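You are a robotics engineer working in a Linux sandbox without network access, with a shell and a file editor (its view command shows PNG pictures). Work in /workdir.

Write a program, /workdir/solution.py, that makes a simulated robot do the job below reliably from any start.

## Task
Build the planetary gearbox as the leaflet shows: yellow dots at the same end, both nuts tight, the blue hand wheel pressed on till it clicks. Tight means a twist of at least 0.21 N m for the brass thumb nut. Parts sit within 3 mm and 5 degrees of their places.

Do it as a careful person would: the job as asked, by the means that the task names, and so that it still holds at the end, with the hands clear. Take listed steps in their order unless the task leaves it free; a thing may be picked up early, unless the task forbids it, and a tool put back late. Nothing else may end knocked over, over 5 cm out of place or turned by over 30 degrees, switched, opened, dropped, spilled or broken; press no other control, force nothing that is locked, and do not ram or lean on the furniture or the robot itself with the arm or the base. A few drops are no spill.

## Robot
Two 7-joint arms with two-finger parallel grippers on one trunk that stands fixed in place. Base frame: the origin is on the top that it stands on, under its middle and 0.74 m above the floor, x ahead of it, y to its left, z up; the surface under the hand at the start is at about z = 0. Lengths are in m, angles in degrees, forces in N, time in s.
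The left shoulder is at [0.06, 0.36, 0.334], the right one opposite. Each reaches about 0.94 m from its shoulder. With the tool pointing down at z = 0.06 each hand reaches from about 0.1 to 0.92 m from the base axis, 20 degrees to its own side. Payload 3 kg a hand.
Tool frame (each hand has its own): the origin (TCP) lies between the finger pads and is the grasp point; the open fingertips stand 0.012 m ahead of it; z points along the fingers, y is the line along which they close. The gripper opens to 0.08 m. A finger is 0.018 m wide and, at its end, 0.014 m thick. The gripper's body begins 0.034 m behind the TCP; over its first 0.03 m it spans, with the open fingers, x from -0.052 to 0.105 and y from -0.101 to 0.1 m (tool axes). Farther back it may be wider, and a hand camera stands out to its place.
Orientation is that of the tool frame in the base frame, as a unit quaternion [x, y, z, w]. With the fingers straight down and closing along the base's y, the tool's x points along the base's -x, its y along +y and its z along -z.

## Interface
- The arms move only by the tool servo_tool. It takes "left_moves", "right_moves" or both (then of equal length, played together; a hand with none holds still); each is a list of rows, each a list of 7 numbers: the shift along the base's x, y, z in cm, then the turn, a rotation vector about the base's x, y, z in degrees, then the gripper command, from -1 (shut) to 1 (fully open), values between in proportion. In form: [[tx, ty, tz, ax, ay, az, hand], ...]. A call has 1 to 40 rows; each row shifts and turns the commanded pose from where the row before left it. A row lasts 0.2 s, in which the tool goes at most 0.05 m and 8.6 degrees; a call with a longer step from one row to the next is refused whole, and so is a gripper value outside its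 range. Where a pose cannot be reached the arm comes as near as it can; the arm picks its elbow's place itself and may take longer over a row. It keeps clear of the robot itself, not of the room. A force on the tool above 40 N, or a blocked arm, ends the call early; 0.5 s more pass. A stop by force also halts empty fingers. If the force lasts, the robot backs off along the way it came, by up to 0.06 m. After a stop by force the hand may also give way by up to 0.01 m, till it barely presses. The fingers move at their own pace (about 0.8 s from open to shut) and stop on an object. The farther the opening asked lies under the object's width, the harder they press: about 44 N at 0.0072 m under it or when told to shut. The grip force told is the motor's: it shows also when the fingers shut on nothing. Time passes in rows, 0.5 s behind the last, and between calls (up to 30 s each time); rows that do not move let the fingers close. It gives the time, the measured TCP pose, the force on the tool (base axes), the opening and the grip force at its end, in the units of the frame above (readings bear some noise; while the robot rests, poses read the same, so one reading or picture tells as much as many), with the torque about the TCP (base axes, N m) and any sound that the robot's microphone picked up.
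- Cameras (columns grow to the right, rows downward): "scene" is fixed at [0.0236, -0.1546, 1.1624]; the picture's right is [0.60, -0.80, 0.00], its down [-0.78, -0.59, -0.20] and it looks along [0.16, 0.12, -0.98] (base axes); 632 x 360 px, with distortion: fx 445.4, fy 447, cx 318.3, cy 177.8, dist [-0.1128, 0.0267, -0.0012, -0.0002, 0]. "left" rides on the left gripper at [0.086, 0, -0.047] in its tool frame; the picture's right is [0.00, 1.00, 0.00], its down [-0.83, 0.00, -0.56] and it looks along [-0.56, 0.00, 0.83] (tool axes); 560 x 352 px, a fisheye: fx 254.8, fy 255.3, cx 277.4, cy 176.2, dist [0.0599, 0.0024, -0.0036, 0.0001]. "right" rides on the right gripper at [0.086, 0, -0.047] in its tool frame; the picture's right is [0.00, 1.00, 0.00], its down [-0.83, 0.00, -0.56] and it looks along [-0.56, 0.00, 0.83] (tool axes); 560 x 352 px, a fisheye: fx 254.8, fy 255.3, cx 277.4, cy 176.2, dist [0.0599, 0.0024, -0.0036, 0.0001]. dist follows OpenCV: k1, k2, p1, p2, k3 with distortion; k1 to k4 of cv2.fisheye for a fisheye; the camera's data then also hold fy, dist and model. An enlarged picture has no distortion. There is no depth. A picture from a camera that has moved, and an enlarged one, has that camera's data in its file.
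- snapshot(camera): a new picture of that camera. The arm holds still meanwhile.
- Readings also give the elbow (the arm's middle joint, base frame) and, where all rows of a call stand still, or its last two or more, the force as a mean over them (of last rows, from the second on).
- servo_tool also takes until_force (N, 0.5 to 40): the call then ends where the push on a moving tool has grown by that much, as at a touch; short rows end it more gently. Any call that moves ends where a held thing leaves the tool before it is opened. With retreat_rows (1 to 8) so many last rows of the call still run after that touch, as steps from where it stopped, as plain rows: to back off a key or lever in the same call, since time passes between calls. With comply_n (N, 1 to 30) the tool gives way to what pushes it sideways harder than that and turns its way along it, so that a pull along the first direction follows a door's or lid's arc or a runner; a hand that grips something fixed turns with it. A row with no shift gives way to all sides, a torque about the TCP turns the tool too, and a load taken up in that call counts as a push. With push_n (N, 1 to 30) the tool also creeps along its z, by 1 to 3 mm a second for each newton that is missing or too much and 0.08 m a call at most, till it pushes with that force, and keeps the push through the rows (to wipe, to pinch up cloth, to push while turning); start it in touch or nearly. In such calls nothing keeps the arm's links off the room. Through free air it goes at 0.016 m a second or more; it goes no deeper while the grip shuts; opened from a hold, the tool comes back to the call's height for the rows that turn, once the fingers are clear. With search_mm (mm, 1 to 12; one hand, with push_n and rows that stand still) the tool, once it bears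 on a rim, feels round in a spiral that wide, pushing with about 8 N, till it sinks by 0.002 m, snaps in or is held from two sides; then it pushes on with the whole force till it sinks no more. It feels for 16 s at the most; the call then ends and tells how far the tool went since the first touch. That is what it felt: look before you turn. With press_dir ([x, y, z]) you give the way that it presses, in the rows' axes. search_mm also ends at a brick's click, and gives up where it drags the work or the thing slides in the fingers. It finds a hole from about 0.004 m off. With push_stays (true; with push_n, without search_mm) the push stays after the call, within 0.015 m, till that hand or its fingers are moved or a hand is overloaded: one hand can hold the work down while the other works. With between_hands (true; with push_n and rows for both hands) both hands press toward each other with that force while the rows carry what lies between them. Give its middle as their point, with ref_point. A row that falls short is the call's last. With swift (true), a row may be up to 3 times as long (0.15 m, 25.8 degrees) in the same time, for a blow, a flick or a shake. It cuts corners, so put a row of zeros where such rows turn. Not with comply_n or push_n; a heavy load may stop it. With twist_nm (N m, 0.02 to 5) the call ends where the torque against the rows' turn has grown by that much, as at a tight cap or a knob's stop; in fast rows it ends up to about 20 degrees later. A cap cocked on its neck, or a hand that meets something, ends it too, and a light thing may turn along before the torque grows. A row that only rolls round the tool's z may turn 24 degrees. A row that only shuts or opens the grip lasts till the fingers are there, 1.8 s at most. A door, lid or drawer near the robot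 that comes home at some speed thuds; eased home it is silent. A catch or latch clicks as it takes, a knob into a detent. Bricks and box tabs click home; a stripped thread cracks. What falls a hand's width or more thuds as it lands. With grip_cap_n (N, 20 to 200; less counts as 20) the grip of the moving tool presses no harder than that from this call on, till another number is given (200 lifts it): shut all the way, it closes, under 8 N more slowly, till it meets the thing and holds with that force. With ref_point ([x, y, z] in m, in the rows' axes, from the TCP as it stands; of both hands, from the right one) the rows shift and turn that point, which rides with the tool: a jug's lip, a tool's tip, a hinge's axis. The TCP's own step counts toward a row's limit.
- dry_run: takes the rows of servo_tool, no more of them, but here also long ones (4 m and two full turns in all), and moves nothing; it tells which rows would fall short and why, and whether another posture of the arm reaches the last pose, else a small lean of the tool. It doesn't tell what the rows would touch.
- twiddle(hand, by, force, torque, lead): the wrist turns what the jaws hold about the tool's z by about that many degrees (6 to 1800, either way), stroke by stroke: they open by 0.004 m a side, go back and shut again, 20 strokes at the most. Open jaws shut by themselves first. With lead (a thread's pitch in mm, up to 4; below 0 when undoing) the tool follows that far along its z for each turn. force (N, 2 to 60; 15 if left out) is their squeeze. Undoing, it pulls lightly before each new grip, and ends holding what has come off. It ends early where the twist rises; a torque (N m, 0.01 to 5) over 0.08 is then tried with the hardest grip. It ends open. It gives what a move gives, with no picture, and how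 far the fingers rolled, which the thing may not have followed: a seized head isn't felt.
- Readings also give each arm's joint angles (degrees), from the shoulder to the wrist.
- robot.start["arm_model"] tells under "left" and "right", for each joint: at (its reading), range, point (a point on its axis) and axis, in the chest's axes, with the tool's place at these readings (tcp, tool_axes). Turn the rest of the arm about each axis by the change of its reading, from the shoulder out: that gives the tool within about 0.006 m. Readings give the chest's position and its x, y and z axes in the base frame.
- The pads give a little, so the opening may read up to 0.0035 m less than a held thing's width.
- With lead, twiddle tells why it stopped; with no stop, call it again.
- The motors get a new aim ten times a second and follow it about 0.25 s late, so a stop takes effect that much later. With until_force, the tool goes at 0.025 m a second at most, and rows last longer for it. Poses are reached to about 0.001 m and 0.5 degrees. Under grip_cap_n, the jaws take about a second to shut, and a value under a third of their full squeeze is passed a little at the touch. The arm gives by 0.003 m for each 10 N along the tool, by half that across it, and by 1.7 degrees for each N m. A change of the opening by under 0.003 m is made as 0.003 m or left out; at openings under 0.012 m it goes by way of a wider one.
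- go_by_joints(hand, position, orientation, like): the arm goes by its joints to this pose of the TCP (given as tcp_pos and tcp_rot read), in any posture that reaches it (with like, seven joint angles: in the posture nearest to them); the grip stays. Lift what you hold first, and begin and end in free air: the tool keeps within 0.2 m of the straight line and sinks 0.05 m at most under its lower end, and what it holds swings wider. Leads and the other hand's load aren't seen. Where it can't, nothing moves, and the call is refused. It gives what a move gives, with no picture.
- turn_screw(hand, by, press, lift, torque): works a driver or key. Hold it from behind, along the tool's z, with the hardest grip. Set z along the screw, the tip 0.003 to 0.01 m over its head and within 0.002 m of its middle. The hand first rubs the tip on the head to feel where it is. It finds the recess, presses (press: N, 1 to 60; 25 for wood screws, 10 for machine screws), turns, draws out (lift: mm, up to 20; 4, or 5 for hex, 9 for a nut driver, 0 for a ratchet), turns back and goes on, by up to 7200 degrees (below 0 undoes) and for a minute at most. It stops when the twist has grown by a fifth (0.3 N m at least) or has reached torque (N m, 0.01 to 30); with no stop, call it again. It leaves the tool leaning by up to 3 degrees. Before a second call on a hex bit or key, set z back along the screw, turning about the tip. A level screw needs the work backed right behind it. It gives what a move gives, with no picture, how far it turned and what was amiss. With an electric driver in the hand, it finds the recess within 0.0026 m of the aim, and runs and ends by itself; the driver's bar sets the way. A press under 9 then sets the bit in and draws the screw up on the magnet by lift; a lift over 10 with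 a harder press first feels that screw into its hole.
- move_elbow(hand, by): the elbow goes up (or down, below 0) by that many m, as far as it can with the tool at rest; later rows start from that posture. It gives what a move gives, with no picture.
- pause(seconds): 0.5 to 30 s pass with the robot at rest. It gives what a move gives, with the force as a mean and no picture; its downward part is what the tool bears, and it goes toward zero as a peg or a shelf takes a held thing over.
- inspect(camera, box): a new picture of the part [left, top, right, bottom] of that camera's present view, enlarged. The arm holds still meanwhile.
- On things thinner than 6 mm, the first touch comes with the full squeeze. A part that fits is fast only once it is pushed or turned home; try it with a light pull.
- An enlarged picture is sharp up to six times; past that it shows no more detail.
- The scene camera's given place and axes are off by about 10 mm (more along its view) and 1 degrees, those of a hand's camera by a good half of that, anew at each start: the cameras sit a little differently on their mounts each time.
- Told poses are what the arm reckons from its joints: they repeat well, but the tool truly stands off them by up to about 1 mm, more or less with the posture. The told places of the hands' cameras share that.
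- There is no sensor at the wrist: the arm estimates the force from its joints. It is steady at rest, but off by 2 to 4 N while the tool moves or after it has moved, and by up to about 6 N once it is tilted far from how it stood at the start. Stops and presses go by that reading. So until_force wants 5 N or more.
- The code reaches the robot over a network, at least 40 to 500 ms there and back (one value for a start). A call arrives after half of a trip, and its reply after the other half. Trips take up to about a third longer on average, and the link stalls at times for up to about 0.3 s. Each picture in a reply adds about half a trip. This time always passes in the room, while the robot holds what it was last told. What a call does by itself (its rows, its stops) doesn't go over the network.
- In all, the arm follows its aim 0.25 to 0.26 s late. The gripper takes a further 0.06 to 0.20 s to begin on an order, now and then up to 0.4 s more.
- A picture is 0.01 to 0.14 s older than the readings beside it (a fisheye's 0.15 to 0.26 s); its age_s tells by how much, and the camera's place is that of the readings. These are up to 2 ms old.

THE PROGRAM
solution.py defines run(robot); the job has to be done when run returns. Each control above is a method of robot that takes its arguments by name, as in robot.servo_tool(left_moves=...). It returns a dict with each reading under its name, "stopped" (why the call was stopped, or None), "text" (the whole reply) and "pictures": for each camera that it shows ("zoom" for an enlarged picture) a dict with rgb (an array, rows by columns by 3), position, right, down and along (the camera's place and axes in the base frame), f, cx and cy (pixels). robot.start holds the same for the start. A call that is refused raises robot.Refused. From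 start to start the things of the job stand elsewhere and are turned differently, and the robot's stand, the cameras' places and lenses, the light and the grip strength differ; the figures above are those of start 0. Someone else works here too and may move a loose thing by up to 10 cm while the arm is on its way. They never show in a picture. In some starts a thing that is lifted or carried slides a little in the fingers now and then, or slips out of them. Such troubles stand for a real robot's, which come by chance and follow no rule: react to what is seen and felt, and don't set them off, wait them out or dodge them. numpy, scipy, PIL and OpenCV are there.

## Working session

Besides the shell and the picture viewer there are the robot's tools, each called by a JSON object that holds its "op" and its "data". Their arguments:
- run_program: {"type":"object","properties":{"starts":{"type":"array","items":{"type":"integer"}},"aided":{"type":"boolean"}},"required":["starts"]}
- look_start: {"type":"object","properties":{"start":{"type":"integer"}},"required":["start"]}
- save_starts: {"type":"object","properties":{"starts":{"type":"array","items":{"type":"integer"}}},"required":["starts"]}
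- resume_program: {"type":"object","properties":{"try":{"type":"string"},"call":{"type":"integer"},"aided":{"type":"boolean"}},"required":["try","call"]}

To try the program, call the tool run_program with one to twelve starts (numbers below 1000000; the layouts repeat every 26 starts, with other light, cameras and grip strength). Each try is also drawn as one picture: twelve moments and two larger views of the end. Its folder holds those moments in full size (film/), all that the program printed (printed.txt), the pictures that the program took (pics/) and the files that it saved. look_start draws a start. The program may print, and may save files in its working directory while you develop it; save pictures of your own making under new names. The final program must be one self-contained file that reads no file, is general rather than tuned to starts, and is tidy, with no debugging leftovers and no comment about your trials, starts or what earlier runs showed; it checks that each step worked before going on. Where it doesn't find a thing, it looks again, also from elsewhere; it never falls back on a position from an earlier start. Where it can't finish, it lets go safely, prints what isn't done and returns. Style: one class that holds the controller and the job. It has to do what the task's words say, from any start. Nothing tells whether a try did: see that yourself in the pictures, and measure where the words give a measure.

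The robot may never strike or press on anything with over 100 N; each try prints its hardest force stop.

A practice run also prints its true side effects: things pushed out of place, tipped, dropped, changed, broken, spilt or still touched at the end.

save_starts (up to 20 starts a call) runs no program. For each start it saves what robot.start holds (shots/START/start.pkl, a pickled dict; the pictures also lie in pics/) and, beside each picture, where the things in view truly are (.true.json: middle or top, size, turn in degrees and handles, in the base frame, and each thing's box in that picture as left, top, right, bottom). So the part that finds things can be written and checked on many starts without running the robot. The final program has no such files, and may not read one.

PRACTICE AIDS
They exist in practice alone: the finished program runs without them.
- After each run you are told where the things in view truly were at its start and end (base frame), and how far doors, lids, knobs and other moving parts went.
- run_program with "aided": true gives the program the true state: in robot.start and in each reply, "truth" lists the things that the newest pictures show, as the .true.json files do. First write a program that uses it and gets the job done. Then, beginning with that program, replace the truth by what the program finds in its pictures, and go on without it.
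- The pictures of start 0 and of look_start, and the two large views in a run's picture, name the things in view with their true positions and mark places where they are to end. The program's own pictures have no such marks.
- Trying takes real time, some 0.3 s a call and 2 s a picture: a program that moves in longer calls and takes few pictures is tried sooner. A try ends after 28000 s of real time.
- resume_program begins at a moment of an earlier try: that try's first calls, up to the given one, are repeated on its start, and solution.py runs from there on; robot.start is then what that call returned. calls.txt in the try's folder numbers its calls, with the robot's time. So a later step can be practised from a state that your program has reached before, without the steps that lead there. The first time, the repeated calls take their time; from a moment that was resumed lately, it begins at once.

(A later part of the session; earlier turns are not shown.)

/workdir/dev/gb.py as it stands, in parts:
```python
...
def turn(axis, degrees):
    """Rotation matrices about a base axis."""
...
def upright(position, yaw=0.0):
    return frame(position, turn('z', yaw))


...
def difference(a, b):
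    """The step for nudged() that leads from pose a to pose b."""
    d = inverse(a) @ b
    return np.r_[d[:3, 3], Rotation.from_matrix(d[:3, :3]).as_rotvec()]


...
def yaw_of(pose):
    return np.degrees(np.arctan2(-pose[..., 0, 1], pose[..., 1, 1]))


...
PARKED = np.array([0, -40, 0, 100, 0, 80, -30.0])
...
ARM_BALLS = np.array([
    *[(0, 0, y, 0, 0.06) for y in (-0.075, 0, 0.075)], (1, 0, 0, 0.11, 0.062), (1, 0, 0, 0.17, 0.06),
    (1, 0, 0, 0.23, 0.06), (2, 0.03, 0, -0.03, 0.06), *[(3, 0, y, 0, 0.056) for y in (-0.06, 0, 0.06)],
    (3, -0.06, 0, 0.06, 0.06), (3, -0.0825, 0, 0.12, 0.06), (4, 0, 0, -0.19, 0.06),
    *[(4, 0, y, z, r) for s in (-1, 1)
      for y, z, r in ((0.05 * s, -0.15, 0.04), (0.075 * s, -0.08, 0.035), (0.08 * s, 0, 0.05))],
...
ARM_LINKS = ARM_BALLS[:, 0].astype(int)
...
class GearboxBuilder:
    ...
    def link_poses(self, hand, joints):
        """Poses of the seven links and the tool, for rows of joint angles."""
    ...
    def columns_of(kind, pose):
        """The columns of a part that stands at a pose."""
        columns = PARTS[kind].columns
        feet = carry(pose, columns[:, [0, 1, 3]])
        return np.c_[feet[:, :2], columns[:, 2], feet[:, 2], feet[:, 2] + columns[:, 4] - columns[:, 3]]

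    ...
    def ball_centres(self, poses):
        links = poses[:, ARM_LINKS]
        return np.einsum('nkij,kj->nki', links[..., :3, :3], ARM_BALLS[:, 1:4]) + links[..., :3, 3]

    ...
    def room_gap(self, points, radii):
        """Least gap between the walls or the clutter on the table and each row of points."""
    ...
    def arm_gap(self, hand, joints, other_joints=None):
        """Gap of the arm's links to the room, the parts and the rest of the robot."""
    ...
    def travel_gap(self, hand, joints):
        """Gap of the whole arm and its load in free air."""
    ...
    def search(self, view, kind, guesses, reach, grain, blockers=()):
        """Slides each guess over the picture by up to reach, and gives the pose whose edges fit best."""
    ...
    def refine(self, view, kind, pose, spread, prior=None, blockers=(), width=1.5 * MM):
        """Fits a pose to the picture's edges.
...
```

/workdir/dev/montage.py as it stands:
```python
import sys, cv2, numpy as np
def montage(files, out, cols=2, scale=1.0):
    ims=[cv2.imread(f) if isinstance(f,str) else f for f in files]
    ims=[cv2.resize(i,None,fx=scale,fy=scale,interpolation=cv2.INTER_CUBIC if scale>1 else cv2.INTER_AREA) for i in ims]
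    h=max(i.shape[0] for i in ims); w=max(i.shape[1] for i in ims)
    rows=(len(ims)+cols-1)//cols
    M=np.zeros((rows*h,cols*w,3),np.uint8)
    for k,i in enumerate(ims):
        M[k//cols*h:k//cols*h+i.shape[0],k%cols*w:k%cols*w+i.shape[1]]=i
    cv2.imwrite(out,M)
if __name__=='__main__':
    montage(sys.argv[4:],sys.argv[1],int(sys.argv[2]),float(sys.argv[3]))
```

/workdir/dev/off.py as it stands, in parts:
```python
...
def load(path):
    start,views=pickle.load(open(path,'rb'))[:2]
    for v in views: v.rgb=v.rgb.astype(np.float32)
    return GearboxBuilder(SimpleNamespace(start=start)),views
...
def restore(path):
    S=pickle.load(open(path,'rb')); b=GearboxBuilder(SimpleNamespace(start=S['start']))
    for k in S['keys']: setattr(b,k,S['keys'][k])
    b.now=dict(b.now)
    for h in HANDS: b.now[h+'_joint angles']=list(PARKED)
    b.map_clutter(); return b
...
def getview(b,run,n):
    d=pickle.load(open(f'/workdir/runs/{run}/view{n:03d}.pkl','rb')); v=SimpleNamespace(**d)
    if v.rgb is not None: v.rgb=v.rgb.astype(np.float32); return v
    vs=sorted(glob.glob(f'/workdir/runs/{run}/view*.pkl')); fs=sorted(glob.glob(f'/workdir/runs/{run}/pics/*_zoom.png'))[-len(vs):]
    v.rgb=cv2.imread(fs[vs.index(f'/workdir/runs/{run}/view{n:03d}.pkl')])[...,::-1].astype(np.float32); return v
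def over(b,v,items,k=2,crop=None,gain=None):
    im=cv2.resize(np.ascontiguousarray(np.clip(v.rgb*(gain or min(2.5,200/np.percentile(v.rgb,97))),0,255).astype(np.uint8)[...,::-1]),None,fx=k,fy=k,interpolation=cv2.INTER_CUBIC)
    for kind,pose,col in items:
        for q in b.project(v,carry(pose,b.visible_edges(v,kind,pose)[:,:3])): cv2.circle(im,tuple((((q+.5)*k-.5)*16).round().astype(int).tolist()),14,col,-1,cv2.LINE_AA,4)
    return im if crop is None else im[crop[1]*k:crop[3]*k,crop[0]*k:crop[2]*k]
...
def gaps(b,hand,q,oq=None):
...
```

```bash
cd /workdir; grep -nE "^\[(37[5-9]|38[0-9]|39[0-9]|40[0-5]) " runs/043_start17/log.txt | cut -c1-200; grep -hE "in hand 0 " runs/043_start*/log.txt runs/039_start*/log.txt | python3 -c "
import sys,re,numpy as np
A=np.array([[float(x) for x in re.findall(r'-?\d+\.\d*',l.split('in hand 0')[1])] for l in sys.stdin])
print(len(A)); r=np.linalg.norm(A[:,:3],axis=1); print(np.percentile(r,[50,80,90,95,98]).round(2)); print(A[r>1.1].round(2))"
```

```text
204:[377 623s 711r] at grip [-0.14  0.33  0.18] None
205:[378 624s 712r] gripped 16.7 41.0 [-0.8, 1.1, 1.2]
206:[379 626s 714r] station 1.07 0.0 [  34.    9.   29.  136.  -13.   51. -195.]
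207:[383 634s 721r]   true load [ -3.02   0.32 -10.47] [18. 17. 25.] {'yaw': -149.0, 'tilt': 1, 'foot_top_z': [0.123, 0.149]}
208:[384 634s 722r] in hand 0 [ 1.48  0.45  0.17  0.21  0.04 -0.  ] 0.72
209:[385 634s 723r] base [ 0.44  0.14 -0.05 -0.02 -0.03  0.07] 0.94
210:[387 636s 725r] above [ 0.23  0.31 56.07  0.19 -0.01 -0.01] [-3.1, -0.7, -0.6] [0.15, -0.34, -0.19] 16.5
211:[388 643s 745r] down [ 0.23 -1.09 35.57  0.21  0.4  -0.42] [-1.6, -4.0, 3.3] [-0.08, -0.56, -0.13] 16.5
212:[389 648s 763r] down [ 0.03 -1.59 28.47  0.21  0.56 -0.42] [-2.0, -3.7, 4.2] [0.01, -0.4, -0.11] 16.5
213:[390 653s 775r] down [ 0.13 -1.79 15.37  0.19  0.74 -0.5 ] [-2.0, -5.2, 0.9] [0.09, -0.2, 0.06] 16.5
214:[391 656s 783r] down [-0.07 -1.79  2.37  0.12  0.64 -0.41] [-2.1, -2.9, 0.9] [0.07, -0.35, 0.01] 16.5
215:[392 657s 788r] down [ 0.03 -1.59  1.57  0.21  0.56 -0.42] [-0.6, -2.3, 4.8] [0.11, -0.32, 0.03] 16.5
216:[394 660s 796r] turned 0.35
217:[395 662s 801r] down [-0.07 -1.79  1.47  0.06  0.15  0.25] [-1.0, -2.7, 5.1] [0.18, -0.33, 0.02] 16.5
218:[396 663s 807r] down [ 0.03 -1.79  1.37 -0.1   0.15  0.27] [-2.5, -2.2, 5.6] [0.14, -0.18, 0.01] 16.5
219:[398 666s 815r] turned -0.35
220:[399 667s 821r] down [ 0.33 -1.69  1.17 -0.    0.16 -0.23] [-3.3, -1.1, 7.7] [0.01, -0.29, 0.11] 16.3
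221:[402 671s 827r] seated [ 0.15 -0.08  0.42 -0.06  0.41  0.  ] 0.96
222:[402 671s 827r] saved s14 827
223:[402 671s 827r] PLAN bearing bridge left 2.29 False [ 417.61 -175.81] [ 54.  35.   2. 106.  -2.  39. -21.]
224:[405 678s 832r] close bearing bridge [-0.11 -0.38 -0.18] 0.91
261
[0.53 0.82 0.98 1.6  2.17]
[[ 1.35 -0.78 -0.88 -0.1  -0.23  0.    0.78]
 [ 1.48  0.45  0.17  0.21  0.04 -0.    0.72]
 [-1.89  1.43  0.82  0.1   0.01  0.    0.78]
 [-1.67  0.86  0.1   0.18 -0.17 -0.    0.88]
 [ 0.98 -0.96 -0.06 -0.3  -0.19 -0.    0.78]
 [-0.4   0.3   1.16  0.14  0.1  -0.    0.98]
 [ 1.92 -1.94 -0.11  0.07 -0.58 -0.    0.33]
 [-1.61 -0.06  0.22 -0.1   0.21 -0.    0.84]
 [ 2.71  0.1  -0.69 -0.08  0.17  0.    0.65]
 [ 2.11 -0.11 -0.57  0.11 -0.54 -0.    0.82]
 [ 1.39  0.1  -0.03  0.14 -0.13  0.    0.74]
 [-1.13  0.12  0.07  0.26  0.08 -0.    0.88]
 [ 1.22  0.5   0.09 -0.04  0.02  0.    0.91]
 [-1.57 -0.87 -0.2  -0.19 -0.21  0.    0.41]
 [-1.75 -0.64  0.13  0.42 -0.11  0.    0.36]
 [ 1.01  1.71 -0.67  0.29 -0.19 -0.    0.81]
 [-1.91  0.77 -0.98  0.39  0.68  0.    0.78]
 [ 0.53 -1.2   0.12 -0.45  0.1  -0.    0.9 ]
 [ 1.18 -1.34  0.21 -0.52 -0.4  -0.    0.81]
 [-2.24 -3.42 -0.46  0.35 -0.33 -0.    0.26]
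 [ 0.67  1.08  0.98 -0.3   0.25 -0.    0.9 ]]
```

```bash
cd /workdir; sed -n 224,262p runs/043_start17/log.txt | cut -c1-180
```

```text
[405 678s 832r] close bearing bridge [-0.11 -0.38 -0.18] 0.91
[408 682s 834r] at grip [ 0.01 -0.41  0.2 ] None
[409 684s 835r] gripped 46.2 40.6 [-1.3, -1.2, 0.8]
[410 686s 836r] station 1.66 0.0 [  59.   12.    6.  136.   -2.   32. -191.]
[414 693s 841r]   true load [ 3.91  1.37 -4.2 ] [155.  47.   8.] {'yaw': -97.0, 'tilt': 0, 'foot_top_z': [0.125, 0.133]}
[415 693s 842r] in hand 0 [-0.06 -0.08 -0.32 -0.52 -0.03 -0.14] 0.82
[416 693s 843r] base [-0.07 -0.12 -0.02 -0.   -0.    0.  ] 1.0
[418 696s 844r] above [-0.77  0.34 33.08 -0.04  0.1  -0.11] [-0.6, -0.1, 1.0] [0.1, -0.1, 0.05] 46.0
[419 701s 856r] down [ 0.03 -0.56 26.18 -0.04  0.1  -0.11] [-2.3, -1.0, 4.5] [-0.03, -0.18, -0.08] 46.0
[420 705s 871r] down [ 0.13 -0.46 26.18  0.03  0.19 -0.11] [-0.2, 0.4, 4.5] [-0.07, -0.2, -0.1] 46.0
[421 705s 887r]   stop: stopped in row 5 (left hand): it sank and bears again, or is held from two sides; the commanded
[421 710s 887r] searched [-1.97  2.14 12.78 -1.26  2.97 -2.09] [0.4, 1.3, 2.3] [-0.05, -0.07, -0.21] 46.0
[422 712s 899r] down [-1.77  2.14 12.68 -1.17  2.9  -2.32] [-0.5, 2.4, 6.2] [0.06, -0.09, -0.16] 46.0
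[424 715s 907r] turned 0.35
[425 718s 923r] down [-3.07  1.84 14.98 -0.54  0.2  -0.43] [-5.5, 0.9, 5.2] [-0.1, 0.07, 0.24] 46.0
[427 720s 934r] turned -0.35
[428 723s 953r] down [-3.87  1.94 14.48  0.35  0.22 -0.02] [-3.6, -0.8, 3.8] [-0.24, -0.2, 0.3] 46.0
[429 726s 969r] down [-3.97  2.14 12.68  0.23  0.61 -0.27] [-3.9, -0.4, 4.2] [-0.1, -0.18, 0.0] 46.0
[430 728s 982r] down [-3.97  2.14 12.68  0.25  0.45 -0.27] [-4.3, -0.1, 6.8] [-0.03, -0.19, 0.03] 46.0
[432 731s 995r] turned 0.18
[433 734s 1009r] down [-4.47  2.14 12.58 -0.02 -0.06  0.3 ] [-2.5, 0.3, 4.3] [0.16, -0.11, 0.22] 46.0
[435 736s 1022r] turned -0.18
[436 739s 1038r] down [-4.47  2.24 12.58  0.14 -0.78  0.05] [-3.1, 0.3, 6.7] [0.13, -0.23, 0.0] 46.0
[438 741s 1049r] turned 0.5
[441 744s 1056r] seated [ 0.01 -0.01 -0.03  0.2   0.15 -0.15] 0.28
[442 744s 1057r] base [-0.06 -0.06 -0.06 -0.04  0.    0.  ] 0.61
[444 746s 1061r]   stop: stopped in row 8 (left hand): the force on the tool changed by as much as was asked; the comman
[448 758s 1095r] seated [-0.05  0.3   0.22 -0.06  0.3  -0.19] 0.22
[449 758s 1096r] base [ 0.02  0.02  0.2  -0.02 -0.02 -0.07] 0.94
[455 771s 1127r] seated [-0.17  0.1   0.47 -0.06 -0.45 -0.28] 0.23
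[456 771s 1128r] base [-0.17  0.22  0.12 -0.03 -0.02 -0.01] 0.91
[462 780s 1143r] seated [ 0.1  -0.2  -0.68  0.12 -0.15 -0.15] 0.22
[463 780s 1144r] base [-0.01  0.02 -0.13 -0.05 -0.02 -0.  ] 0.93
```

```bash
cd /workdir; cat > dev/t3.py <<'E'
from off import *
b=restore('/workdir/runs/043_start17/s14.pkl')
v=getview(b,'043_start17',416); v2=getview(b,'043_start17',415); v3=getview(b,'043_start17',441)
bl=[b.columns_of(k,b.base@s) for k,s in b.fitted]
f=b.refine(v,'base',b.base,(0.002, 0.002, 0.0005, 0.15, 0.15, 1),blockers=bl,width=.0025); print(f.support,difference(b.base,f.pose)*U)
held=upright([*b.base[:2,3],.125],yaw_of(b.base))
g=b.refine(v2,'bearing bridge',b.search(v2,'bearing bridge',held[None],.004,.0004),(.003,.003,.003,1,1,5)); print(g.support,difference(held,g.pose)*U, difference(f.pose,g.pose)*U)
g2=b.refine(v,'bearing bridge',g.pose,(.003,.003,.003,1,1,5)); print(g2.support,difference(g.pose,g2.pose)*U)
a=over(b,v,[('base',f.pose,(255,0,255)),('bearing bridge',g.pose,(0,255,0))],k=1)
c=over(b,v2,[('base',f.pose,(255,0,255)),('bearing bridge',g.pose,(0,255,0))],k=1)
print(a.shape,c.shape)
cv2.imwrite('/tmp/a.png',np.hstack([a,c]))
E
cd dev; OMP_NUM_THREADS=1 python3 t3.py
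```

```text
0.538137 [-0.07 -0.13  0.03 -0.   -0.01  0.01]
0.7996762 [-0.24  0.05 -0.55 -0.43 -0.02  0.08] [ -0.16   0.18 124.42  -0.43  -0.02   0.08]
0.8010752 [-0.03  0.02 -0.07  0.3  -0.5   0.19]
(560, 560, 3) (560, 560, 3)
```

View /tmp/a.png

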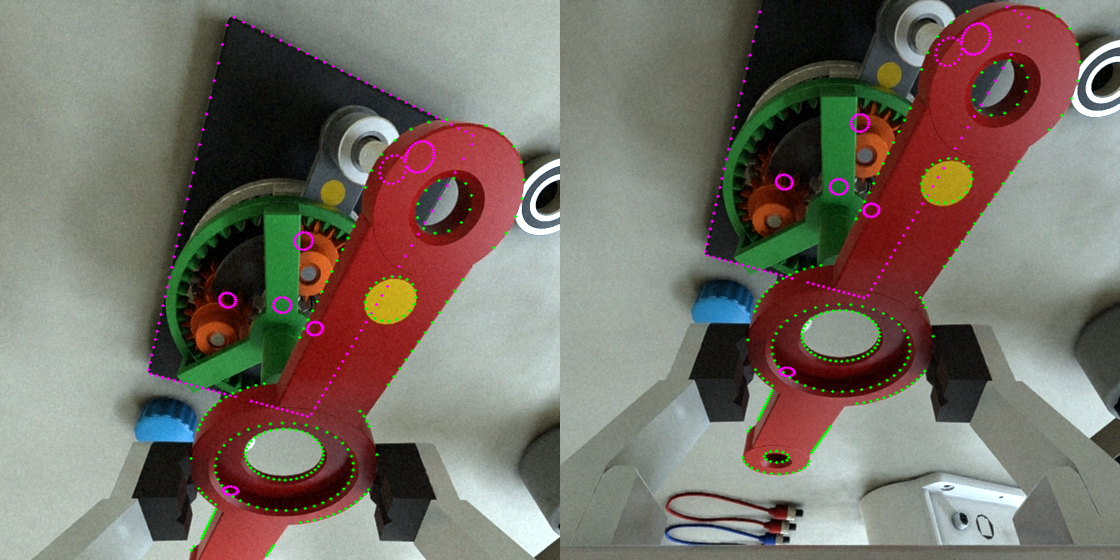

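```bash
cd /workdir; cat dev/stats.py; python3 dev/stats.py runs/043_start* runs/039_start*; for s in runs/043_start* runs/039_start*; do awk '/PLAN (pin|bearing) bridge/{f=1} f&&/above|down|searched/{print FILENAME,$0} /saved/{f=0}' $s/log.txt | sed -e 's/runs.//; s/.log.txt//' | cut -c1-100 | awk '/above/{n=0} {n++} n<=2'; done
```

```text
import sys,re,numpy as np,collections
np.set_printoptions(precision=2,suppress=True,linewidth=200)
R=collections.defaultdict(list)
num=lambda s:[float(x) for x in re.findall(r'-?\d+\.\d*',s)]
for run in sys.argv[1:]:
    kind=None;cur=None
    for l in open(run+'/log.txt'):
        if '] ' not in l: continue
        t=l.split('] ',1)[1]
        if t.startswith('PLAN'): kind=' '.join(t.split()[1:3])
        if t.startswith('above'): cur=dict(a=num(t)[:6],d=[],s=0,t=0,run=run[5:],n=l.split()[0][1:])
        if cur and t.startswith('down'): cur['d'].append(num(t))
        if cur and t.startswith('searched'): cur['s']=1; cur['stuck']=cur['d'][-1]
        if cur and t.startswith('turned'): cur['t']+=1
        if cur and t.startswith('seated'): cur['seat']=num(t); R[kind].append(cur); cur=None
for k,v in R.items():
    a=np.array([c['a'] for c in v]); d=np.array([c['d'][-1] for c in v if c['d']]); s=np.array([c['seat'] for c in v])
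    h=lambda x:np.hypot(x[:,0],x[:,1])
    print(f"{k:15} n={len(v)} above rms {np.sqrt((h(a)**2).mean()):.2f} max {h(a).max():.2f} yaw {a[:,5].std():.2f}| end rms {np.sqrt((h(d)**2).mean()):.2f} max {h(d).max():.2f} z {d[:,2].mean():.2f}+-{d[:,2].std():.2f} searched {sum(c['s'] for c in v)} turned {sum(c['t']>0 for c in v)} seat z {s[:,2].mean():.2f}+-{s[:,2].std():.2f}")
    for c in v:
        if c['s']: print('      ',c['run'],c['n'],'above',np.array(c['a'][:2]),'stuck',np.array(c['stuck'][:3]),'end',np.array(c['d'][-1][:3]),'F',np.array(c['d'][-1][6:8]))
sun gear        n=15 above rms 0.39 max 0.68 yaw 0.10| end rms 0.72 max 1.31 z 14.90+-8.43 searched 4 turned 0 seat z 0.45+-0.46
       043_start15 78 above [-0.47 -0.12] stuck [-0.87 -0.22 28.68] end [-0.87 -0.22 28.68] F [-1.2  3.2]
       043_start23 77 above [0.08 0.02] stuck [-0.02  0.22 29.67] end [-0.02  0.22 29.67] F [-1.   0.8]
       039_start1 74 above [0.37 0.51] stuck [-0.03 -0.79 28.23] end [-0.03 -0.79 28.23] F [-0.6 -2.6]
       039_start9 74 above [ 0.16 -0.17] stuck [-0.84  0.93 28.49] end [-0.84  0.93 28.49] F [-3.3  0.7]
planet gear     n=87 above rms 0.53 max 1.12 yaw 0.17| end rms 0.64 max 1.51 z 0.43+-2.41 searched 3 turned 18 seat z 0.67+-0.57
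       043_start15 120 above [-0.35 -0.17] stuck [-0.65  0.03 15.62] end [-0.65  0.03 15.62] F [-2.9  2.9]
       043_start17 119 above [ 0.47 -0.66] stuck [-0.03 -0.66 17.12] end [-0.53 -0.46  1.82] F [-2.7 -4.2]
       043_start23 119 above [0.42 0.22] stuck [-0.08 -0.08 15.69] end [-0.08 -0.08 15.69] F [-1.7  5.6]
lower ring      n=14 above rms 0.49 max 0.74 yaw 0.09| end rms 0.41 max 1.03 z 1.00+-0.93 searched 0 turned 6 seat z 1.25+-0.28
spacer sleeve   n=54 above rms 0.46 max 0.96 yaw 0.12| end rms 0.49 max 1.72 z 14.20+-15.37 searched 1 turned 1 seat z 0.79+-0.80
       043_start15 246 above [-0.1  0.3] stuck [ 0.1   0.3  83.02] end [ 0.1   0.3  83.02] F [0.3 2.5]
pin bridge      n=14 above rms 0.60 max 1.01 yaw 0.11| end rms 0.45 max 0.75 z 0.25+-0.25 searched 0 turned 1 seat z 0.32+-0.30
upper ring      n=14 above rms 0.46 max 0.79 yaw 0.18| end rms 0.48 max 0.75 z 0.49+-1.96 searched 0 turned 4 seat z 0.82+-0.31
bearing bridge  n=12 above rms 0.47 max 0.84 yaw 0.15| end rms 1.49 max 5.00 z 0.88+-3.54 searched 1 turned 2 seat z 0.04+-0.28
       043_start17 418 above [-0.77  0.34] stuck [ 0.13 -0.46 26.18] end [-4.47  2.24 12.58] F [-3.1  0.3]
ball bearing    n=11 above rms 0.55 max 1.10 yaw 0.16| end rms 0.66 max 1.05 z 0.28+-0.57 searched 0 turned 1 seat z 0.65+-0.39
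thumb nut       n=20 above rms 0.45 max 0.85 yaw 0.15| end rms 0.55 max 0.91 z 7.96+-0.49 searched 0 turned 0 seat z 7.96+-0.34
hand wheel      n=9 above rms 0.41 max 0.69 yaw 0.18| end rms 0.37 max 0.54 z 4.42+-3.50 searched 1 turned 0 seat z -0.02+-0.29
       043_start25 619 above [0.03 0.09] stuck [ 0.53 -0.11 11.39] end [ 0.53 -0.11 11.39] F [-1.4  1.5]
043_start15 [268 464s 523r] above [-0.09  0.03 63.69 -0.04  0.05  0.22] [-1.5, -0.8, -0.7] [-0.04, -
043_start15 [269 472s 531r] down [0.01 0.03 0.19 0.   0.16 0.12] [-0.7, 1.1, 3.8] [-0.19, 0.01, 0.04
043_start17 [244 403s 473r] above [ 0.29  0.27 64.02 -0.05 -0.15 -0.05] [-1.7, -1.0, 0.2] [0.23, -0.
043_start17 [245 410s 488r] down [ 0.59  0.37 10.12  1.22 -2.2  -0.66] [2.1, -0.5, 1.9] [0.11, -0.28
043_start17 [418 696s 844r] above [-0.77  0.34 33.08 -0.04  0.1  -0.11] [-0.6, -0.1, 1.0] [0.1, -0.1
043_start17 [419 701s 856r] down [ 0.03 -0.56 26.18 -0.04  0.1  -0.11] [-2.3, -1.0, 4.5] [-0.03, -0.
043_start18 [353 636s 662r] above [ 0.53  0.83 63.75  0.04 -0.2   0.03] [0.6, -0.5, 0.4] [-0.04, 0.0
043_start18 [354 644s 673r] down [ 0.03 -0.17 19.95 -0.69  0.6  -0.84] [-1.7, -2.6, 1.2] [0.18, -0.1
043_start18 [566 1068s 1142r] above [-0.14  0.5  32.85  0.01  0.06  0.1 ] [-0.3, 0.2, 0.8] [-0.11, -
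043_start18 [567 1073s 1154r] down [-0.24 -0.2   1.95 -0.15 -0.14 -0.15] [0.5, 0.5, 2.3] [-0.23, -0.
043_start20 [220 377s 420r] above [-0.26 -0.52 63.25 -0.16 -0.02  0.24] [1.4, -1.7, -1.4] [0.08, 0.2
043_start20 [221 385s 431r] down [ 0.04 -0.52  0.35 -1.68  1.64 -0.08] [-0.2, -2.4, 3.7] [0.24, 0.21
043_start20 [379 661s 736r] above [-0.04  0.45 32.79 -0.01 -0.   -0.09] [0.2, 0.1, 0.0] [0.12, -0.04
043_start20 [380 666s 746r] down [-0.14  0.55 -0.61 -0.01 -0.   -0.02] [-1.2, -1.6, 6.5] [-0.01, -0.
043_start23 [249 399s 504r] above [ 0.93  0.39 64.18 -0.18 -0.24 -0.02] [0.7, 0.6, 1.7] [-0.01, -0.0
043_start23 [250 407s 512r] down [ 0.03 -0.01 34.38  0.09  0.15 -0.02] [1.9, 1.4, 1.9] [-0.06, 0.15,
043_start23 [433 715s 839r] above [-0.1   0.12 32.75 -0.06  0.14  0.25] [0.1, 2.0, 2.0] [-0.07, -0.0
043_start23 [434 720s 843r] down [ 0.5   0.32 15.15 -0.06  0.14  0.25] [-0.7, 1.4, 2.7] [0.0, -0.12,
043_start25 [232 344s 444r] above [-0.69 -0.01 63.6  -0.33  0.01 -0.07] [-0.3, 0.2, 0.2] [0.21, -0.0
043_start25 [233 352s 455r] down [-0.09  0.49 29.8  -0.8  -2.14 -0.18] [-1.9, 1.1, 2.5] [-0.11, -0.2
043_start25 [401 617s 751r] above [ 0.25  0.07 33.08  0.09 -0.05 -0.02] [-0.1, 0.0, 0.4] [0.05, 0.05
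043_start25 [402 622s 763r] down [-0.25  0.47 16.48  0.07 -0.15 -0.5 ] [-1.4, 1.5, 2.0] [-0.04, 0.17
043_start3 [269 420s 540r] above [-0.61  0.36 64.19 -0.09  0.15 -0.06] [-0.9, -0.1, 0.7] [0.0, 0.01,
043_start3 [270 428s 545r] down [-0.21 -0.44 28.89 -0.09  0.15 -0.06] [-2.0, -1.1, 0.5] [0.05, -0.14
043_start3 [453 727s 882r] above [-0.16  0.04 32.97 -0.31  0.11 -0.1 ] [-1.7, -1.0, 0.1] [0.06, 0.0,
043_start3 [454 732s 890r] down [ 0.24 -0.56 -0.53 -0.31  0.11  0.06] [-1.8, 2.0, 8.0] [-0.03, -0.01
043_start4 [249 382s 461r] above [ 0.33  0.28 64.29  0.01 -0.12  0.2 ] [1.5, 0.0, 0.5] [0.04, 0.1, 0
043_start4 [250 390s 467r] down [ 0.13  0.68 17.29  0.01 -0.12  0.2 ] [1.4, 0.5, 1.3] [0.02, 0.0, 0.
043_start4 [410 621s 772r] above [ 0.1   0.05 32.96  0.3   0.08 -0.16] [-0.9, -1.3, -1.2] [0.2, -0.0
043_start4 [411 626s 780r] down [ 0.3   0.25 -0.34  0.35 -0.02 -0.16] [-2.2, 1.1, 4.6] [0.1, 0.0, -0
043_start8 [245 397s 447r] above [ 0.13  0.55 63.4   0.18 -0.02 -0.  ] [0.7, 0.4, 0.5] [-0.02, 0.01,
043_start8 [246 405s 456r] down [-0.07 -0.35  9.1   0.18 -0.02 -0.  ] [0.8, 0.4, 0.9] [-0.08, 0.16, 
043_start8 [396 654s 763r] above [ 0.04  0.75 32.75 -0.11  0.16 -0.07] [1.1, 1.6, 0.7] [-0.11, 0.07,
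043_start8 [397 659s 773r] down [-0.16 -0.15  2.15  1.41 -1.07 -0.28] [0.7, -0.7, 1.6] [0.12, 0.08, 
039_start1 [221 373s 349r] above [ 0.09  0.25 64.05 -0.12 -0.21  0.15] [-0.6, -0.3, 0.9] [0.03, 0.02
039_start1 [222 381s 357r] down [ 0.19 -0.05  0.25  0.38  0.23  0.05] [0.6, 1.1, 5.4] [0.11, 0.21, 0
039_start1 [368 612s 720r] above [ 0.02 -0.6  33.28  0.23 -0.04  0.29] [-0.4, 0.0, -1.9] [-0.21, -0.
039_start1 [369 616s 730r] down [ 0.22  0.1  -0.42  0.23 -0.04  0.2 ] [-2.9, -3.0, 5.5] [0.05, -0.27
039_start4 [262 386s 372r] above [-0.11  0.   63.74  0.09 -0.24  0.01] [-0.3, 0.4, 1.4] [0.0, -0.1, 
039_start4 [263 394s 378r] down [-0.11  0.1  29.44  0.43  0.1   0.01] [0.9, 0.2, 1.1] [-0.11, 0.1, 0
039_start4 [454 678s 827r] above [-0.33 -0.36 33.3   0.11  0.02 -0.14] [-0.1, -1.3, -1.3] [0.1, -0.0
039_start4 [455 682s 846r] down [ 0.17 -0.16 -0.5   0.27 -0.02 -0.14] [-1.8, -2.9, 5.3] [0.25, 0.04,
039_start5 [242 407s 378r] above [ 0.49 -0.15 63.49  0.03  0.03  0.15] [0.8, -0.7, 0.2] [0.15, -0.01
039_start5 [243 415s 390r] down [ 0.29 -0.25  0.39 -0.07  0.08  0.25] [-1.4, 1.5, 4.9] [0.23, -0.22,
039_start6 [256 394s 347r] above [-0.22  0.06 63.82 -0.03 -0.01  0.1 ] [0.3, -1.1, -0.6] [0.11, -0.1
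039_start6 [257 402s 357r] down [ 0.38 -0.14 -0.18  0.66 -0.27 -0.47] [1.3, -1.2, 4.0] [0.29, 0.08, 
039_start6 [405 625s 693r] above [-0.13 -0.26 32.63  0.02 -0.02 -0.21] [2.2, 1.3, -0.5] [-0.03, 0.13
039_start6 [406 629s 701r] down [ 0.07 -0.16  0.33  0.24 -0.16 -0.27] [1.3, -0.5, 4.2] [-0.01, 0.04,
039_start9 [258 446s 419r] above [ 0.73  0.4  63.96 -0.3  -0.06  0.22] [-0.3, -0.6, -0.4] [0.02, 0.0
039_start9 [259 453s 429r] down [ 0.53  0.1  30.76 -0.3  -0.06  0.07] [0.9, -1.2, -0.4] [0.04, -0.06
039_start9 [424 728s 863r] above [ 0.15  0.12 32.76  0.08 -0.05  0.02] [-0.2, 0.0, 1.3] [-0.11, -0.2
039_start9 [425 733s 885r] down [-0.25  0.42 14.06  0.19 -0.07 -0.21] [0.1, -0.8, 1.8] [-0.08, -0.2,
```

```bash
cd /workdir; grep -nE "^\[(21[5-9]|22[0-9]|23[0-2]) |REFUSED" runs/043_start15/log.txt | cut -c1-260 | head -24; sed -n 218,230p runs/043_start15/calls.txt; grep -l "blocked" runs/0*/log.txt | head; grep -h blocked runs/04*/log.txt runs/039*/log.txt | cut -c1-200
```

```text
112:[217 379s 454r] close spacer sleeve [0.78 0.5  0.08] 0.82
113:[220 383s 456r] at grip [-0.1   0.22 -0.16] None
114:[221 384s 457r] gripped 16.8 42.0 [0.4, 1.2, 2.2]
115:[224 390s 463r]   stop: stopped (right hand): the arm was blocked; the commanded pose is now the measured one
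116:[228 398s 471r]   stop: stopped in row 14 (right hand): the force on the tool changed by as much as was asked; the comm
117:[228 398s 471r]   TRUTH new spacer sleeve [370. -30.  13.] [0.018, 0.017, 0.025] tcp [375.6 -26.8  29.7]
118:[230 406s 474r] PLAN spacer sleeve left 3.28 False [370. -30.] [ 48.  15.   4. 138.  -2.  27. -27.]
229:REFUSED go_by_joints [ 33.  50.  45. 106.  40.  36.  61.] it found no way there; nothing moved
230:REFUSED go_by_joints [ 33.  50.  45. 106.  40.  36.  61.] it found no way there; nothing moved
231:REFUSED go_by_joints [ 33.  50.  45. 106.  40.  36.  61.] it found no way there; nothing moved
232:REFUSED go_by_joints [ 33.  50.  45. 106.  40.  36.  61.] it found no way there; nothing moved
234:REFUSED go_by_joints [ 23.  59.  56. 108.  20.  31.  73.] it found no way there; nothing moved
235:REFUSED go_by_joints [ 23.  59.  56. 108.  20.  31.  73.] it found no way there; nothing moved
236:REFUSED go_by_joints [ 23.  59.  56. 108.  20.  31.  73.] it found no way there; nothing moved
237:REFUSED go_by_joints [ 23.  59.  56. 108.  20.  31.  73.] it found no way there; nothing moved
239:REFUSED go_by_joints [ 46.  43.  30. 104.  56.  44.  53.] it found no way there; nothing moved
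240:REFUSED go_by_joints [ 46.  43.  30. 104.  56.  44.  53.] it found no way there; nothing moved
241:REFUSED go_by_joints [ 46.  43.  30. 104.  56.  44.  53.] it found no way there; nothing moved
242:REFUSED go_by_joints [ 46.  43.  30. 104.  56.  44.  53.] it found no way there; nothing moved
244:REFUSED go_by_joints [ 69.  39.   3. 103.  72.  56.  47.] it found no way there; nothing moved
245:REFUSED go_by_joints [ 69.  39.   3. 103.  72.  56.  47.] it found no way there; nothing moved
246:REFUSED go_by_joints [ 69.  39.   3. 103.  72.  56.  47.] it found no way there; nothing moved
247:REFUSED go_by_joints [ 69.  39.   3. 103.  72.  56.  47.] it found no way there; nothing moved
249:REFUSED go_by_joints [ 45.  -3. -15. 169.  -0.  69.   1.] it found no way there; nothing moved
218 379.4 s dry_run
219 380.8 s servo_tool
220 383.0 s servo_tool
221 384.4 s servo_tool
222 386.2 s servo_tool
223 390.0 s go_by_joints
224 391.6 s go_by_joints
225 395.5 s go_by_joints
226 395.8 s dry_run
227 397.9 s servo_tool
228 401.8 s servo_tool
229 403.5 s servo_tool
230 405.5 s servo_tool
runs/043_start15/log.txt
[224 390s 463r]   stop: stopped (right hand): the arm was blocked; the commanded pose is now the measured one
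```

```bash
cd /workdir; cat > solution.py <<'E'
import numpy as np
def run(robot):
    s=robot.start
    print(s['text'][:1500])
    r=robot.snapshot(camera='scene')
    r=robot.snapshot(camera='right')
E
```

```text
(no output)
```

{"op": "resume_program", "data": {"try": "043_start15", "call": 223, "aided": true}}

```text
start 15: the program ran to its end; ended at 391 s after 2 calls; force stops 0; side effects: pg spacer1 is still touched; picture: runs/045_start15/film.png
truly, at the start (base frame, m): gearbox base middle [0.278, -0.155, 0.049], turned 0.0 degrees; sun gear middle [0.175, 0.034, 0.01], turned 81.0 degrees; planet gear middle [0.119, -0.041, 0.01], turned 155.0 degrees; planet gear middle [0.216, 0.134, 0.01], turned 134.0 degrees; planet gear middle [0.194, 0.234, 0.01], turned -41.0 degrees; planet gear middle [0.232, 0.034, 0.01], turned 156.0 degrees; planet gear middle [0.295, 0.055, 0.01], turned 67.0 degrees; planet gear middle [0.364, 0.24, 0.01], turned 116.0 degrees; lower ring gear middle [0.412, 0.068, 0.032], turned -139.0 degrees; upper ring gear middle [0.455, -0.566, 0.027], turned 111.0 degrees; pin bridge middle [0.435, -0.104, 0.013], turned -87.0 degrees; bearing bridge middle [0.43, -0.36, 0.004], turned -86.0 degrees; spacer sleeve middle [0.32, -0.395, 0.013], turned -10.0 degrees; spacer sleeve middle [0.121, -0.475, 0.013], turned -20.0 degrees; spacer sleeve middle [0.156, -0.3, 0.013], turned -14.0 degrees; spacer sleeve middle [0.068, -0.544, 0.013], turned 78.0 degrees
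truly, at the end (base frame, m): gearbox base middle [0.278, -0.155, 0.049], turned 0.0 degrees; sun gear middle [0.278, -0.155, 0.024], turned 73.0 degrees; planet gear middle [0.265, -0.178, 0.024], turned -83.0 degrees; planet gear middle [0.216, 0.134, 0.01], turned 134.0 degrees; planet gear middle [0.194, 0.234, 0.01], turned -41.0 degrees; planet gear middle [0.305, -0.155, 0.024], turned -158.0 degrees; planet gear middle [0.265, -0.131, 0.024], turned 35.0 degrees; planet gear middle [0.364, 0.24, 0.01], turned 116.0 degrees; lower ring gear middle [0.278, -0.155, 0.046], turned -177.0 degrees; upper ring gear middle [0.455, -0.566, 0.027], turned 111.0 degrees; pin bridge middle [0.435, -0.104, 0.013], turned -87.0 degrees; bearing bridge middle [0.43, -0.36, 0.004], turned -86.0 degrees; spacer sleeve middle [0.348, -0.155, 0.027], turned 11.0 degrees; spacer sleeve middle [0.365, -0.423, 0.105], turned 42.0 degrees; spacer sleeve middle [0.156, -0.3, 0.013], turned -14.0 degrees; spacer sleeve middle [0.068, -0.544, 0.013], turned 78.0 degrees
time_s: 390.0
left_tcp_pos: [0.4116, 0.3602, 0.7902]
left_tcp_rot: [0.241, 0.908, 0.09, 0.33]
left_force: [1.0, -0.7, 1.4]
left_wrist_torque: [-0.1, 0.18, 0.04]
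left_width: 0.0142
left_grasp_force: 0.0
left_joint angles: [0.4, -40.1, -0.1, 100.1, -0.4, 79.9, -29.6]
left_elbow: [-0.0809, 0.3611, 0.6289]
right_tcp_pos: [0.3727, -0.4217, 0.1228]
right_tcp_rot: [0.083, 0.885, -0.004, -0.457]
right_force: [1.6, -2.9, 2.0]
right_wrist_torque: [0.11, -0.24, -0.26]
right_width: 0.0168
right_grasp_force: 41.8
right_joint angles: [4.9, 18.3, -13.7, 133.0, -0.3, 83.4, 0.5]
right_elbow: [0.2371, -0.3638, 0.609]
chest position: [-0.0, 0.0002, 0.3339]
chest axes: [[1.0, 0.0004, 0.0], [-0.0004, 1.0, 0.0], [0.0, 0.0, 1.0]]
head pan, tilt: [-26.4, 63.1]
```

```bash
cd /workdir; ls runs/045_start15/pics; cat > dev/t3.py <<'E'
from off import *
b=restore('/workdir/runs/043_start15/s6.pkl')
q=np.array([4.9, 18.3, -13.7, 133.0, -0.3, 83.4, 0.5])
print(gaps(b,'right',q,PARKED)); print(b.arm_gap('right',q), b.travel_gap('right',q))
L=b.link_poses('right',q); c=b.ball_centres(L)[0]
print(np.c_[ARM_LINKS,c*1000,ARM_BALLS[:,4]*1000][-14:].round())
print(b.room_gap(c[None][:,ARM_LINKS>1],ARM_BALLS[ARM_LINKS>1,4]), b.arms['right'].limits)
E
cd dev; OMP_NUM_THREADS=1 python3 t3.py; python3 montage.py /tmp/a.png 2 1.0 $(ls ../runs/045_start15/pics/*.png | tail -n 2); sed -n 105,115p ../runs/043_start15/log.txt | cut -c1-200
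```

```text
262_scene.json
262_scene.png
263_right.json
263_right.png
(array([ 0.37, -0.42,  0.12]), {'pole': (316, 3), 'plate': (449, 8), 'other': (542, 3), 'lfoot': (647, 3), 'rfoot': (218, 2), 'own': (160, 4), 'fore': 38, 'low': 174})
[0.07] [0.06]
[[   4.  501. -344.  308.   50.]
 [   5.  490. -423.  315.   55.]
 [   5.  548. -436.  249.   46.]
 [   5.  508. -433.  220.   46.]
 [   7.  474. -430.  196.   46.]
 [   7.  445. -427.  175.   36.]
 [   7.  431. -498.  178.   32.]
 [   7.  463. -501.  202.   32.]
 [   7.  436. -467.  176.   32.]
 [   7.  468. -469.  199.   32.]
 [   7.  447. -388.  169.   32.]
 [   7.  479. -390.  192.   32.]
 [   7.  451. -356.  166.   32.]
 [   7.  484. -359.  190.   32.]]
[0.07] [[-164.  164.]
 [ -99.   99.]
 [-164.  164.]
 [   6.  174.]
 [-164.  164.]
 [ -33.  179.]
 [-209.  119.]]
[208 358s 430r] down [-0.04 -0.3  86.12 -0.02  0.04 -0.05] [1.2, -0.7, 3.4] [0.12, 0.23, 0.02] 16.6
[209 360s 433r] down [-0.14 -0.2  83.62 -0.02  0.04 -0.05] [1.5, -0.9, 2.9] [0.11, 0.25, -0.01] 16.6
[210 362s 435r] down [-0.14 -0.3  80.32 -0.02  0.04 -0.05] [1.4, -2.2, 2.6] [0.32, 0.31, -0.06] 16.6
[211 366s 442r] down [-0.14 -0.2  21.82  0.37 -0.02  0.11] [1.4, -1.8, 3.2] [0.25, 0.06, -0.09] 16.6
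[214 370s 445r] seated [-0.15 -0.44  0.52  0.68  0.08 -0.  ] 0.87
[214 370s 445r] saved s6 445
[214 370s 449r] PLAN spacer sleeve right 11.87 True [ 119.78 -475.76] [-62.  -1.  -5. 166.   3.  70.   1.]
[217 379s 454r] close spacer sleeve [0.78 0.5  0.08] 0.82
[220 383s 456r] at grip [-0.1   0.22 -0.16] None
[221 384s 457r] gripped 16.8 42.0 [0.4, 1.2, 2.2]
[224 390s 463r]   stop: stopped (right hand): the arm was blocked; the commanded pose is now the measured one
```

View /tmp/a.png

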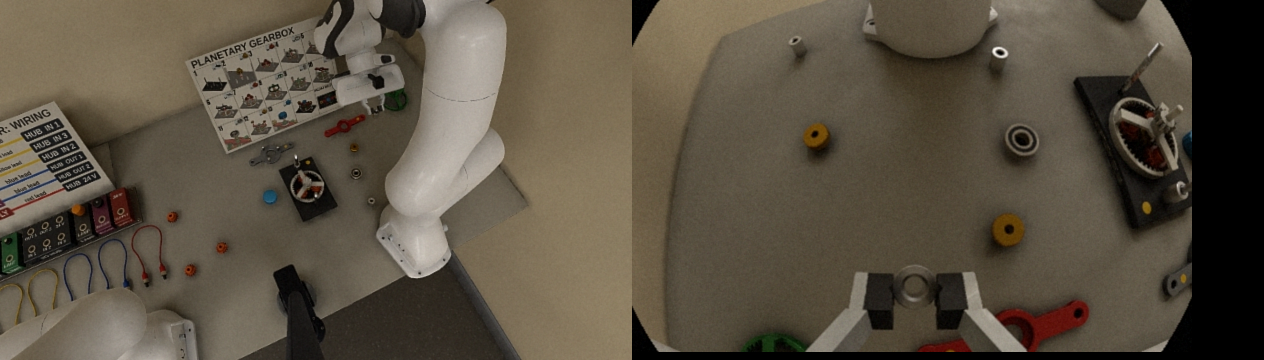

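```bash
cd /workdir; cat > dev/t3.py <<'E'
from off import *
J=json.load(open('/workdir/runs/045_start15/pics/262_scene.json')); print(J)
K=np.array([[J['f'],0,J['cx']],[0,J['fy'],J['cy']],[0,0,1]]); R=np.c_[J['right'],J['down'],J['along']]; C=np.array(J['position'])
def ray(p): u=cv2.undistortPoints(np.array([[p]],float),K,np.array(J['dist']))[0,0]; return R@[*u,1]
r=ray((226,152)); P=C-r*C[2]/r[2]; print(P)
r=ray((186,62)); print(C+r*(P[1]-C[1])/r[1])
b=restore('/workdir/runs/043_start15/s6.pkl'); print(b.wall_y,b.wall_x)
H=(b.clutter<=0).sum(2)*5.0
for y in (-.45,-.42,-.39,-.36,-.3,-.1,.05): print(y,H[96::4,int((y+1)/.005)])
im=cv2.imread('/workdir/runs/045_start15/pics/262_scene.png'); cv2.imwrite('/tmp/a.png',cv2.resize(im[:220,150:470],None,fx=3,fy=3,interpolation=cv2.INTER_CUBIC))
E
cd dev; OMP_NUM_THREADS=1 python3 t3.py
```

```text
{'position': [-0.0975, -0.031, 0.8795], 'right': [-0.4449, -0.8956, 0.0], 'down': [-0.7989, 0.3969, -0.4519], 'along': [0.4047, -0.201, -0.8921], 'f': 319.5, 'cx': 318.3, 'cy': 177.8, 'fy': 320.6, 'dist': [-0.1128, 0.0267, -0.0012, -0.0002, 0], 'model': 'radial', 'age_s': 0.05}
[ 0.52 -0.    0.  ]
[ 0.66 -0.    0.27]
-0.725 0.7295
-0.45 [ 0.  0.  0.  0.  0.  0.  0.  0.  0.  0. 30. 55. 80.]
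-0.42 [  0.   0.   5.   0.  25.   0.   0.   0.   0.   0.  25.  50. 285.]
-0.39 [  0.  20.  45.  65.  90. 115. 140. 165. 190. 210. 235. 260. 285.]
-0.36 [  0.  15.  45.  65.  90. 115. 140. 165. 190. 210. 235. 260. 285.]
-0.3 [  0.  20.  45.  65.  90. 115. 140. 165. 190. 210. 235. 260. 285.]
-0.1 [  0.  20.  45.  65.  90. 115. 140. 165. 190. 210. 235. 260. 285.]
0.05 [  0.   0.   0.   0.   0.   0.   0.   0.   0. 210. 235. 260. 285.]
```

View /tmp/a.png

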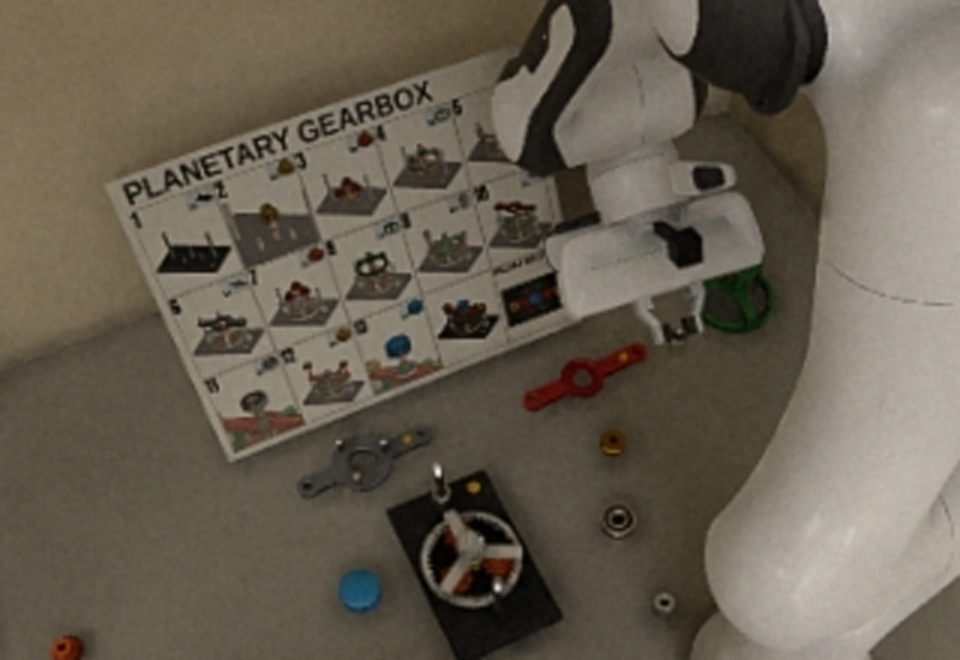

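```bash
cd /workdir; ls shots | tr '\n' ' '; python3 dev/montage.py /tmp/a.png 2 1.0 shots/1/pics/000_scene.png shots/6/pics/000_scene.png shots/15/pics/000_scene.png shots/22/pics/000_scene.png
```

```text
(no output)
```

View /tmp/a.png

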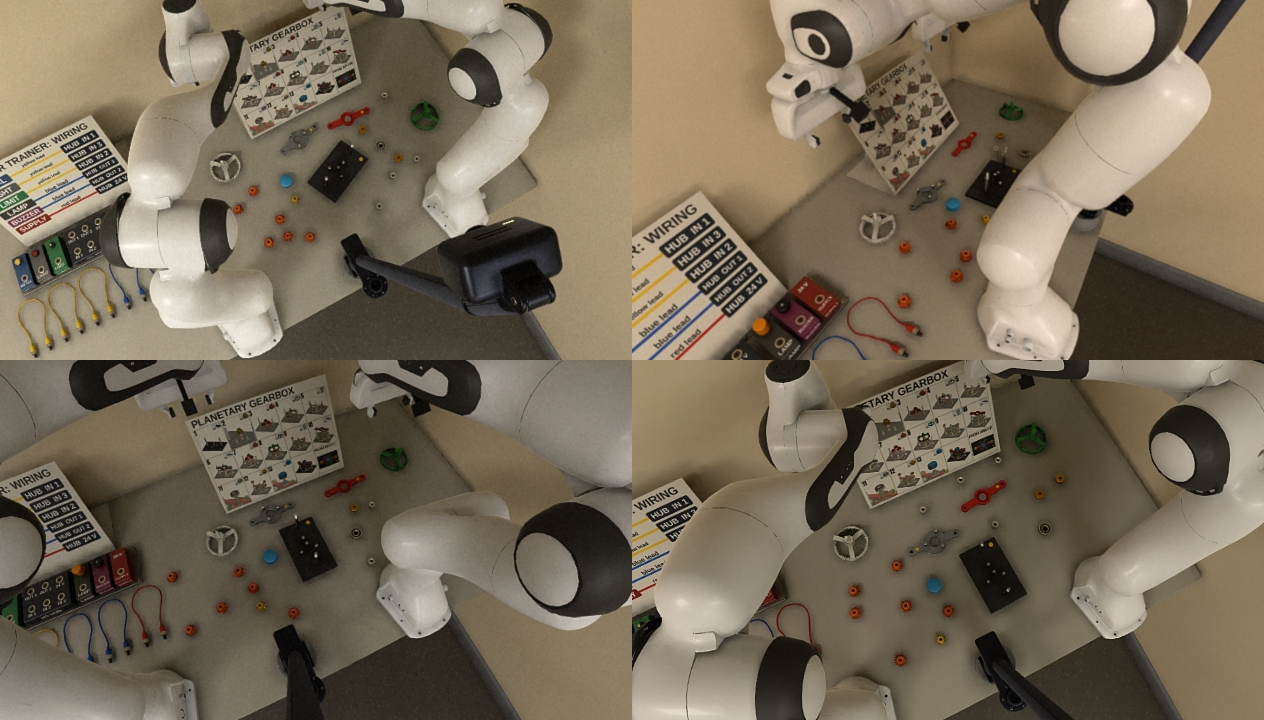

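```bash
cd /workdir; cat > dev/t3.py <<'E'
from off import *
def fit(s,px):
    J=json.load(open(f'/workdir/shots/{s}/pics/000_scene.json'))
    K=np.array([[J['f'],0,J['cx']],[0,J['fy'],J['cy']],[0,0,1]]); R=np.c_[J['right'],J['down'],J['along']]; C=np.array(J['position'])
    u=cv2.undistortPoints(np.array([list(px.values())],float),K,np.array(J['dist']))[:,0]
    def res(x):
        x0,y0,w,h,l,yaw=x; P={'BL':(0,w/2,0),'BR':(0,-w/2,0),'TL':(h*np.sin(l),w/2,h*np.cos(l)),'TR':(h*np.sin(l),-w/2,h*np.cos(l))}
        Q=(np.array([P[k] for k in px])@turn('z',yaw).T+[x0,y0,0]-C)@R; return ((Q[:,:2]/Q[:,2:]-u)*J['f']).ravel()
    f=least_squares(res,[.52,-.2,.42,.3,.5,0]); print(s,(f.x[:4]*1000).round(),np.degrees(f.x[4]).round(1),f.x[5].round(1),f.fun.round(1))
fit(15,dict(TL=(186,43),TR=(327,14),BR=(344,107),BL=(226,154)))
fit(6,dict(TL=(214,122),TR=(297,53),BR=(330,122),BL=(262,194)))
fit(1,dict(TR=(348,8),BR=(362,82),BL=(253,139)))
E
cd dev; OMP_NUM_THREADS=1 python3 t3.py
```

```text
15 [ 509. -215.  428.  328.] 36.4 -5.0 [ 0.8  4.1 -1.2 -4.4  1.4  4.3 -1.  -4.1]
6 [532. -21. 451. 266.] 29.0 4.0 [-0.4 -2.2  0.7  2.6 -0.9 -2.2  0.5  1.9]
1 [ 488. -112.  417.  282.] 25.8 1.0 [ 0.  0. -0. -0. -0.  0.]
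```

```bash
cd /workdir; python3 - <<'E'
import cv2,numpy as np
a=cv2.imread('shots/15/pics/000_scene.png')[0:170,170:370]; b=cv2.imread('shots/6/pics/000_scene.png')[40:210,190:350]
im=np.hstack([cv2.resize(x,None,fx=4,fy=4,interpolation=cv2.INTER_CUBIC) for x in (a,b)]); cv2.imwrite('/tmp/a.png',cv2.convertScaleAbs(im,alpha=1.3))
E
```

```text
(no output)
```

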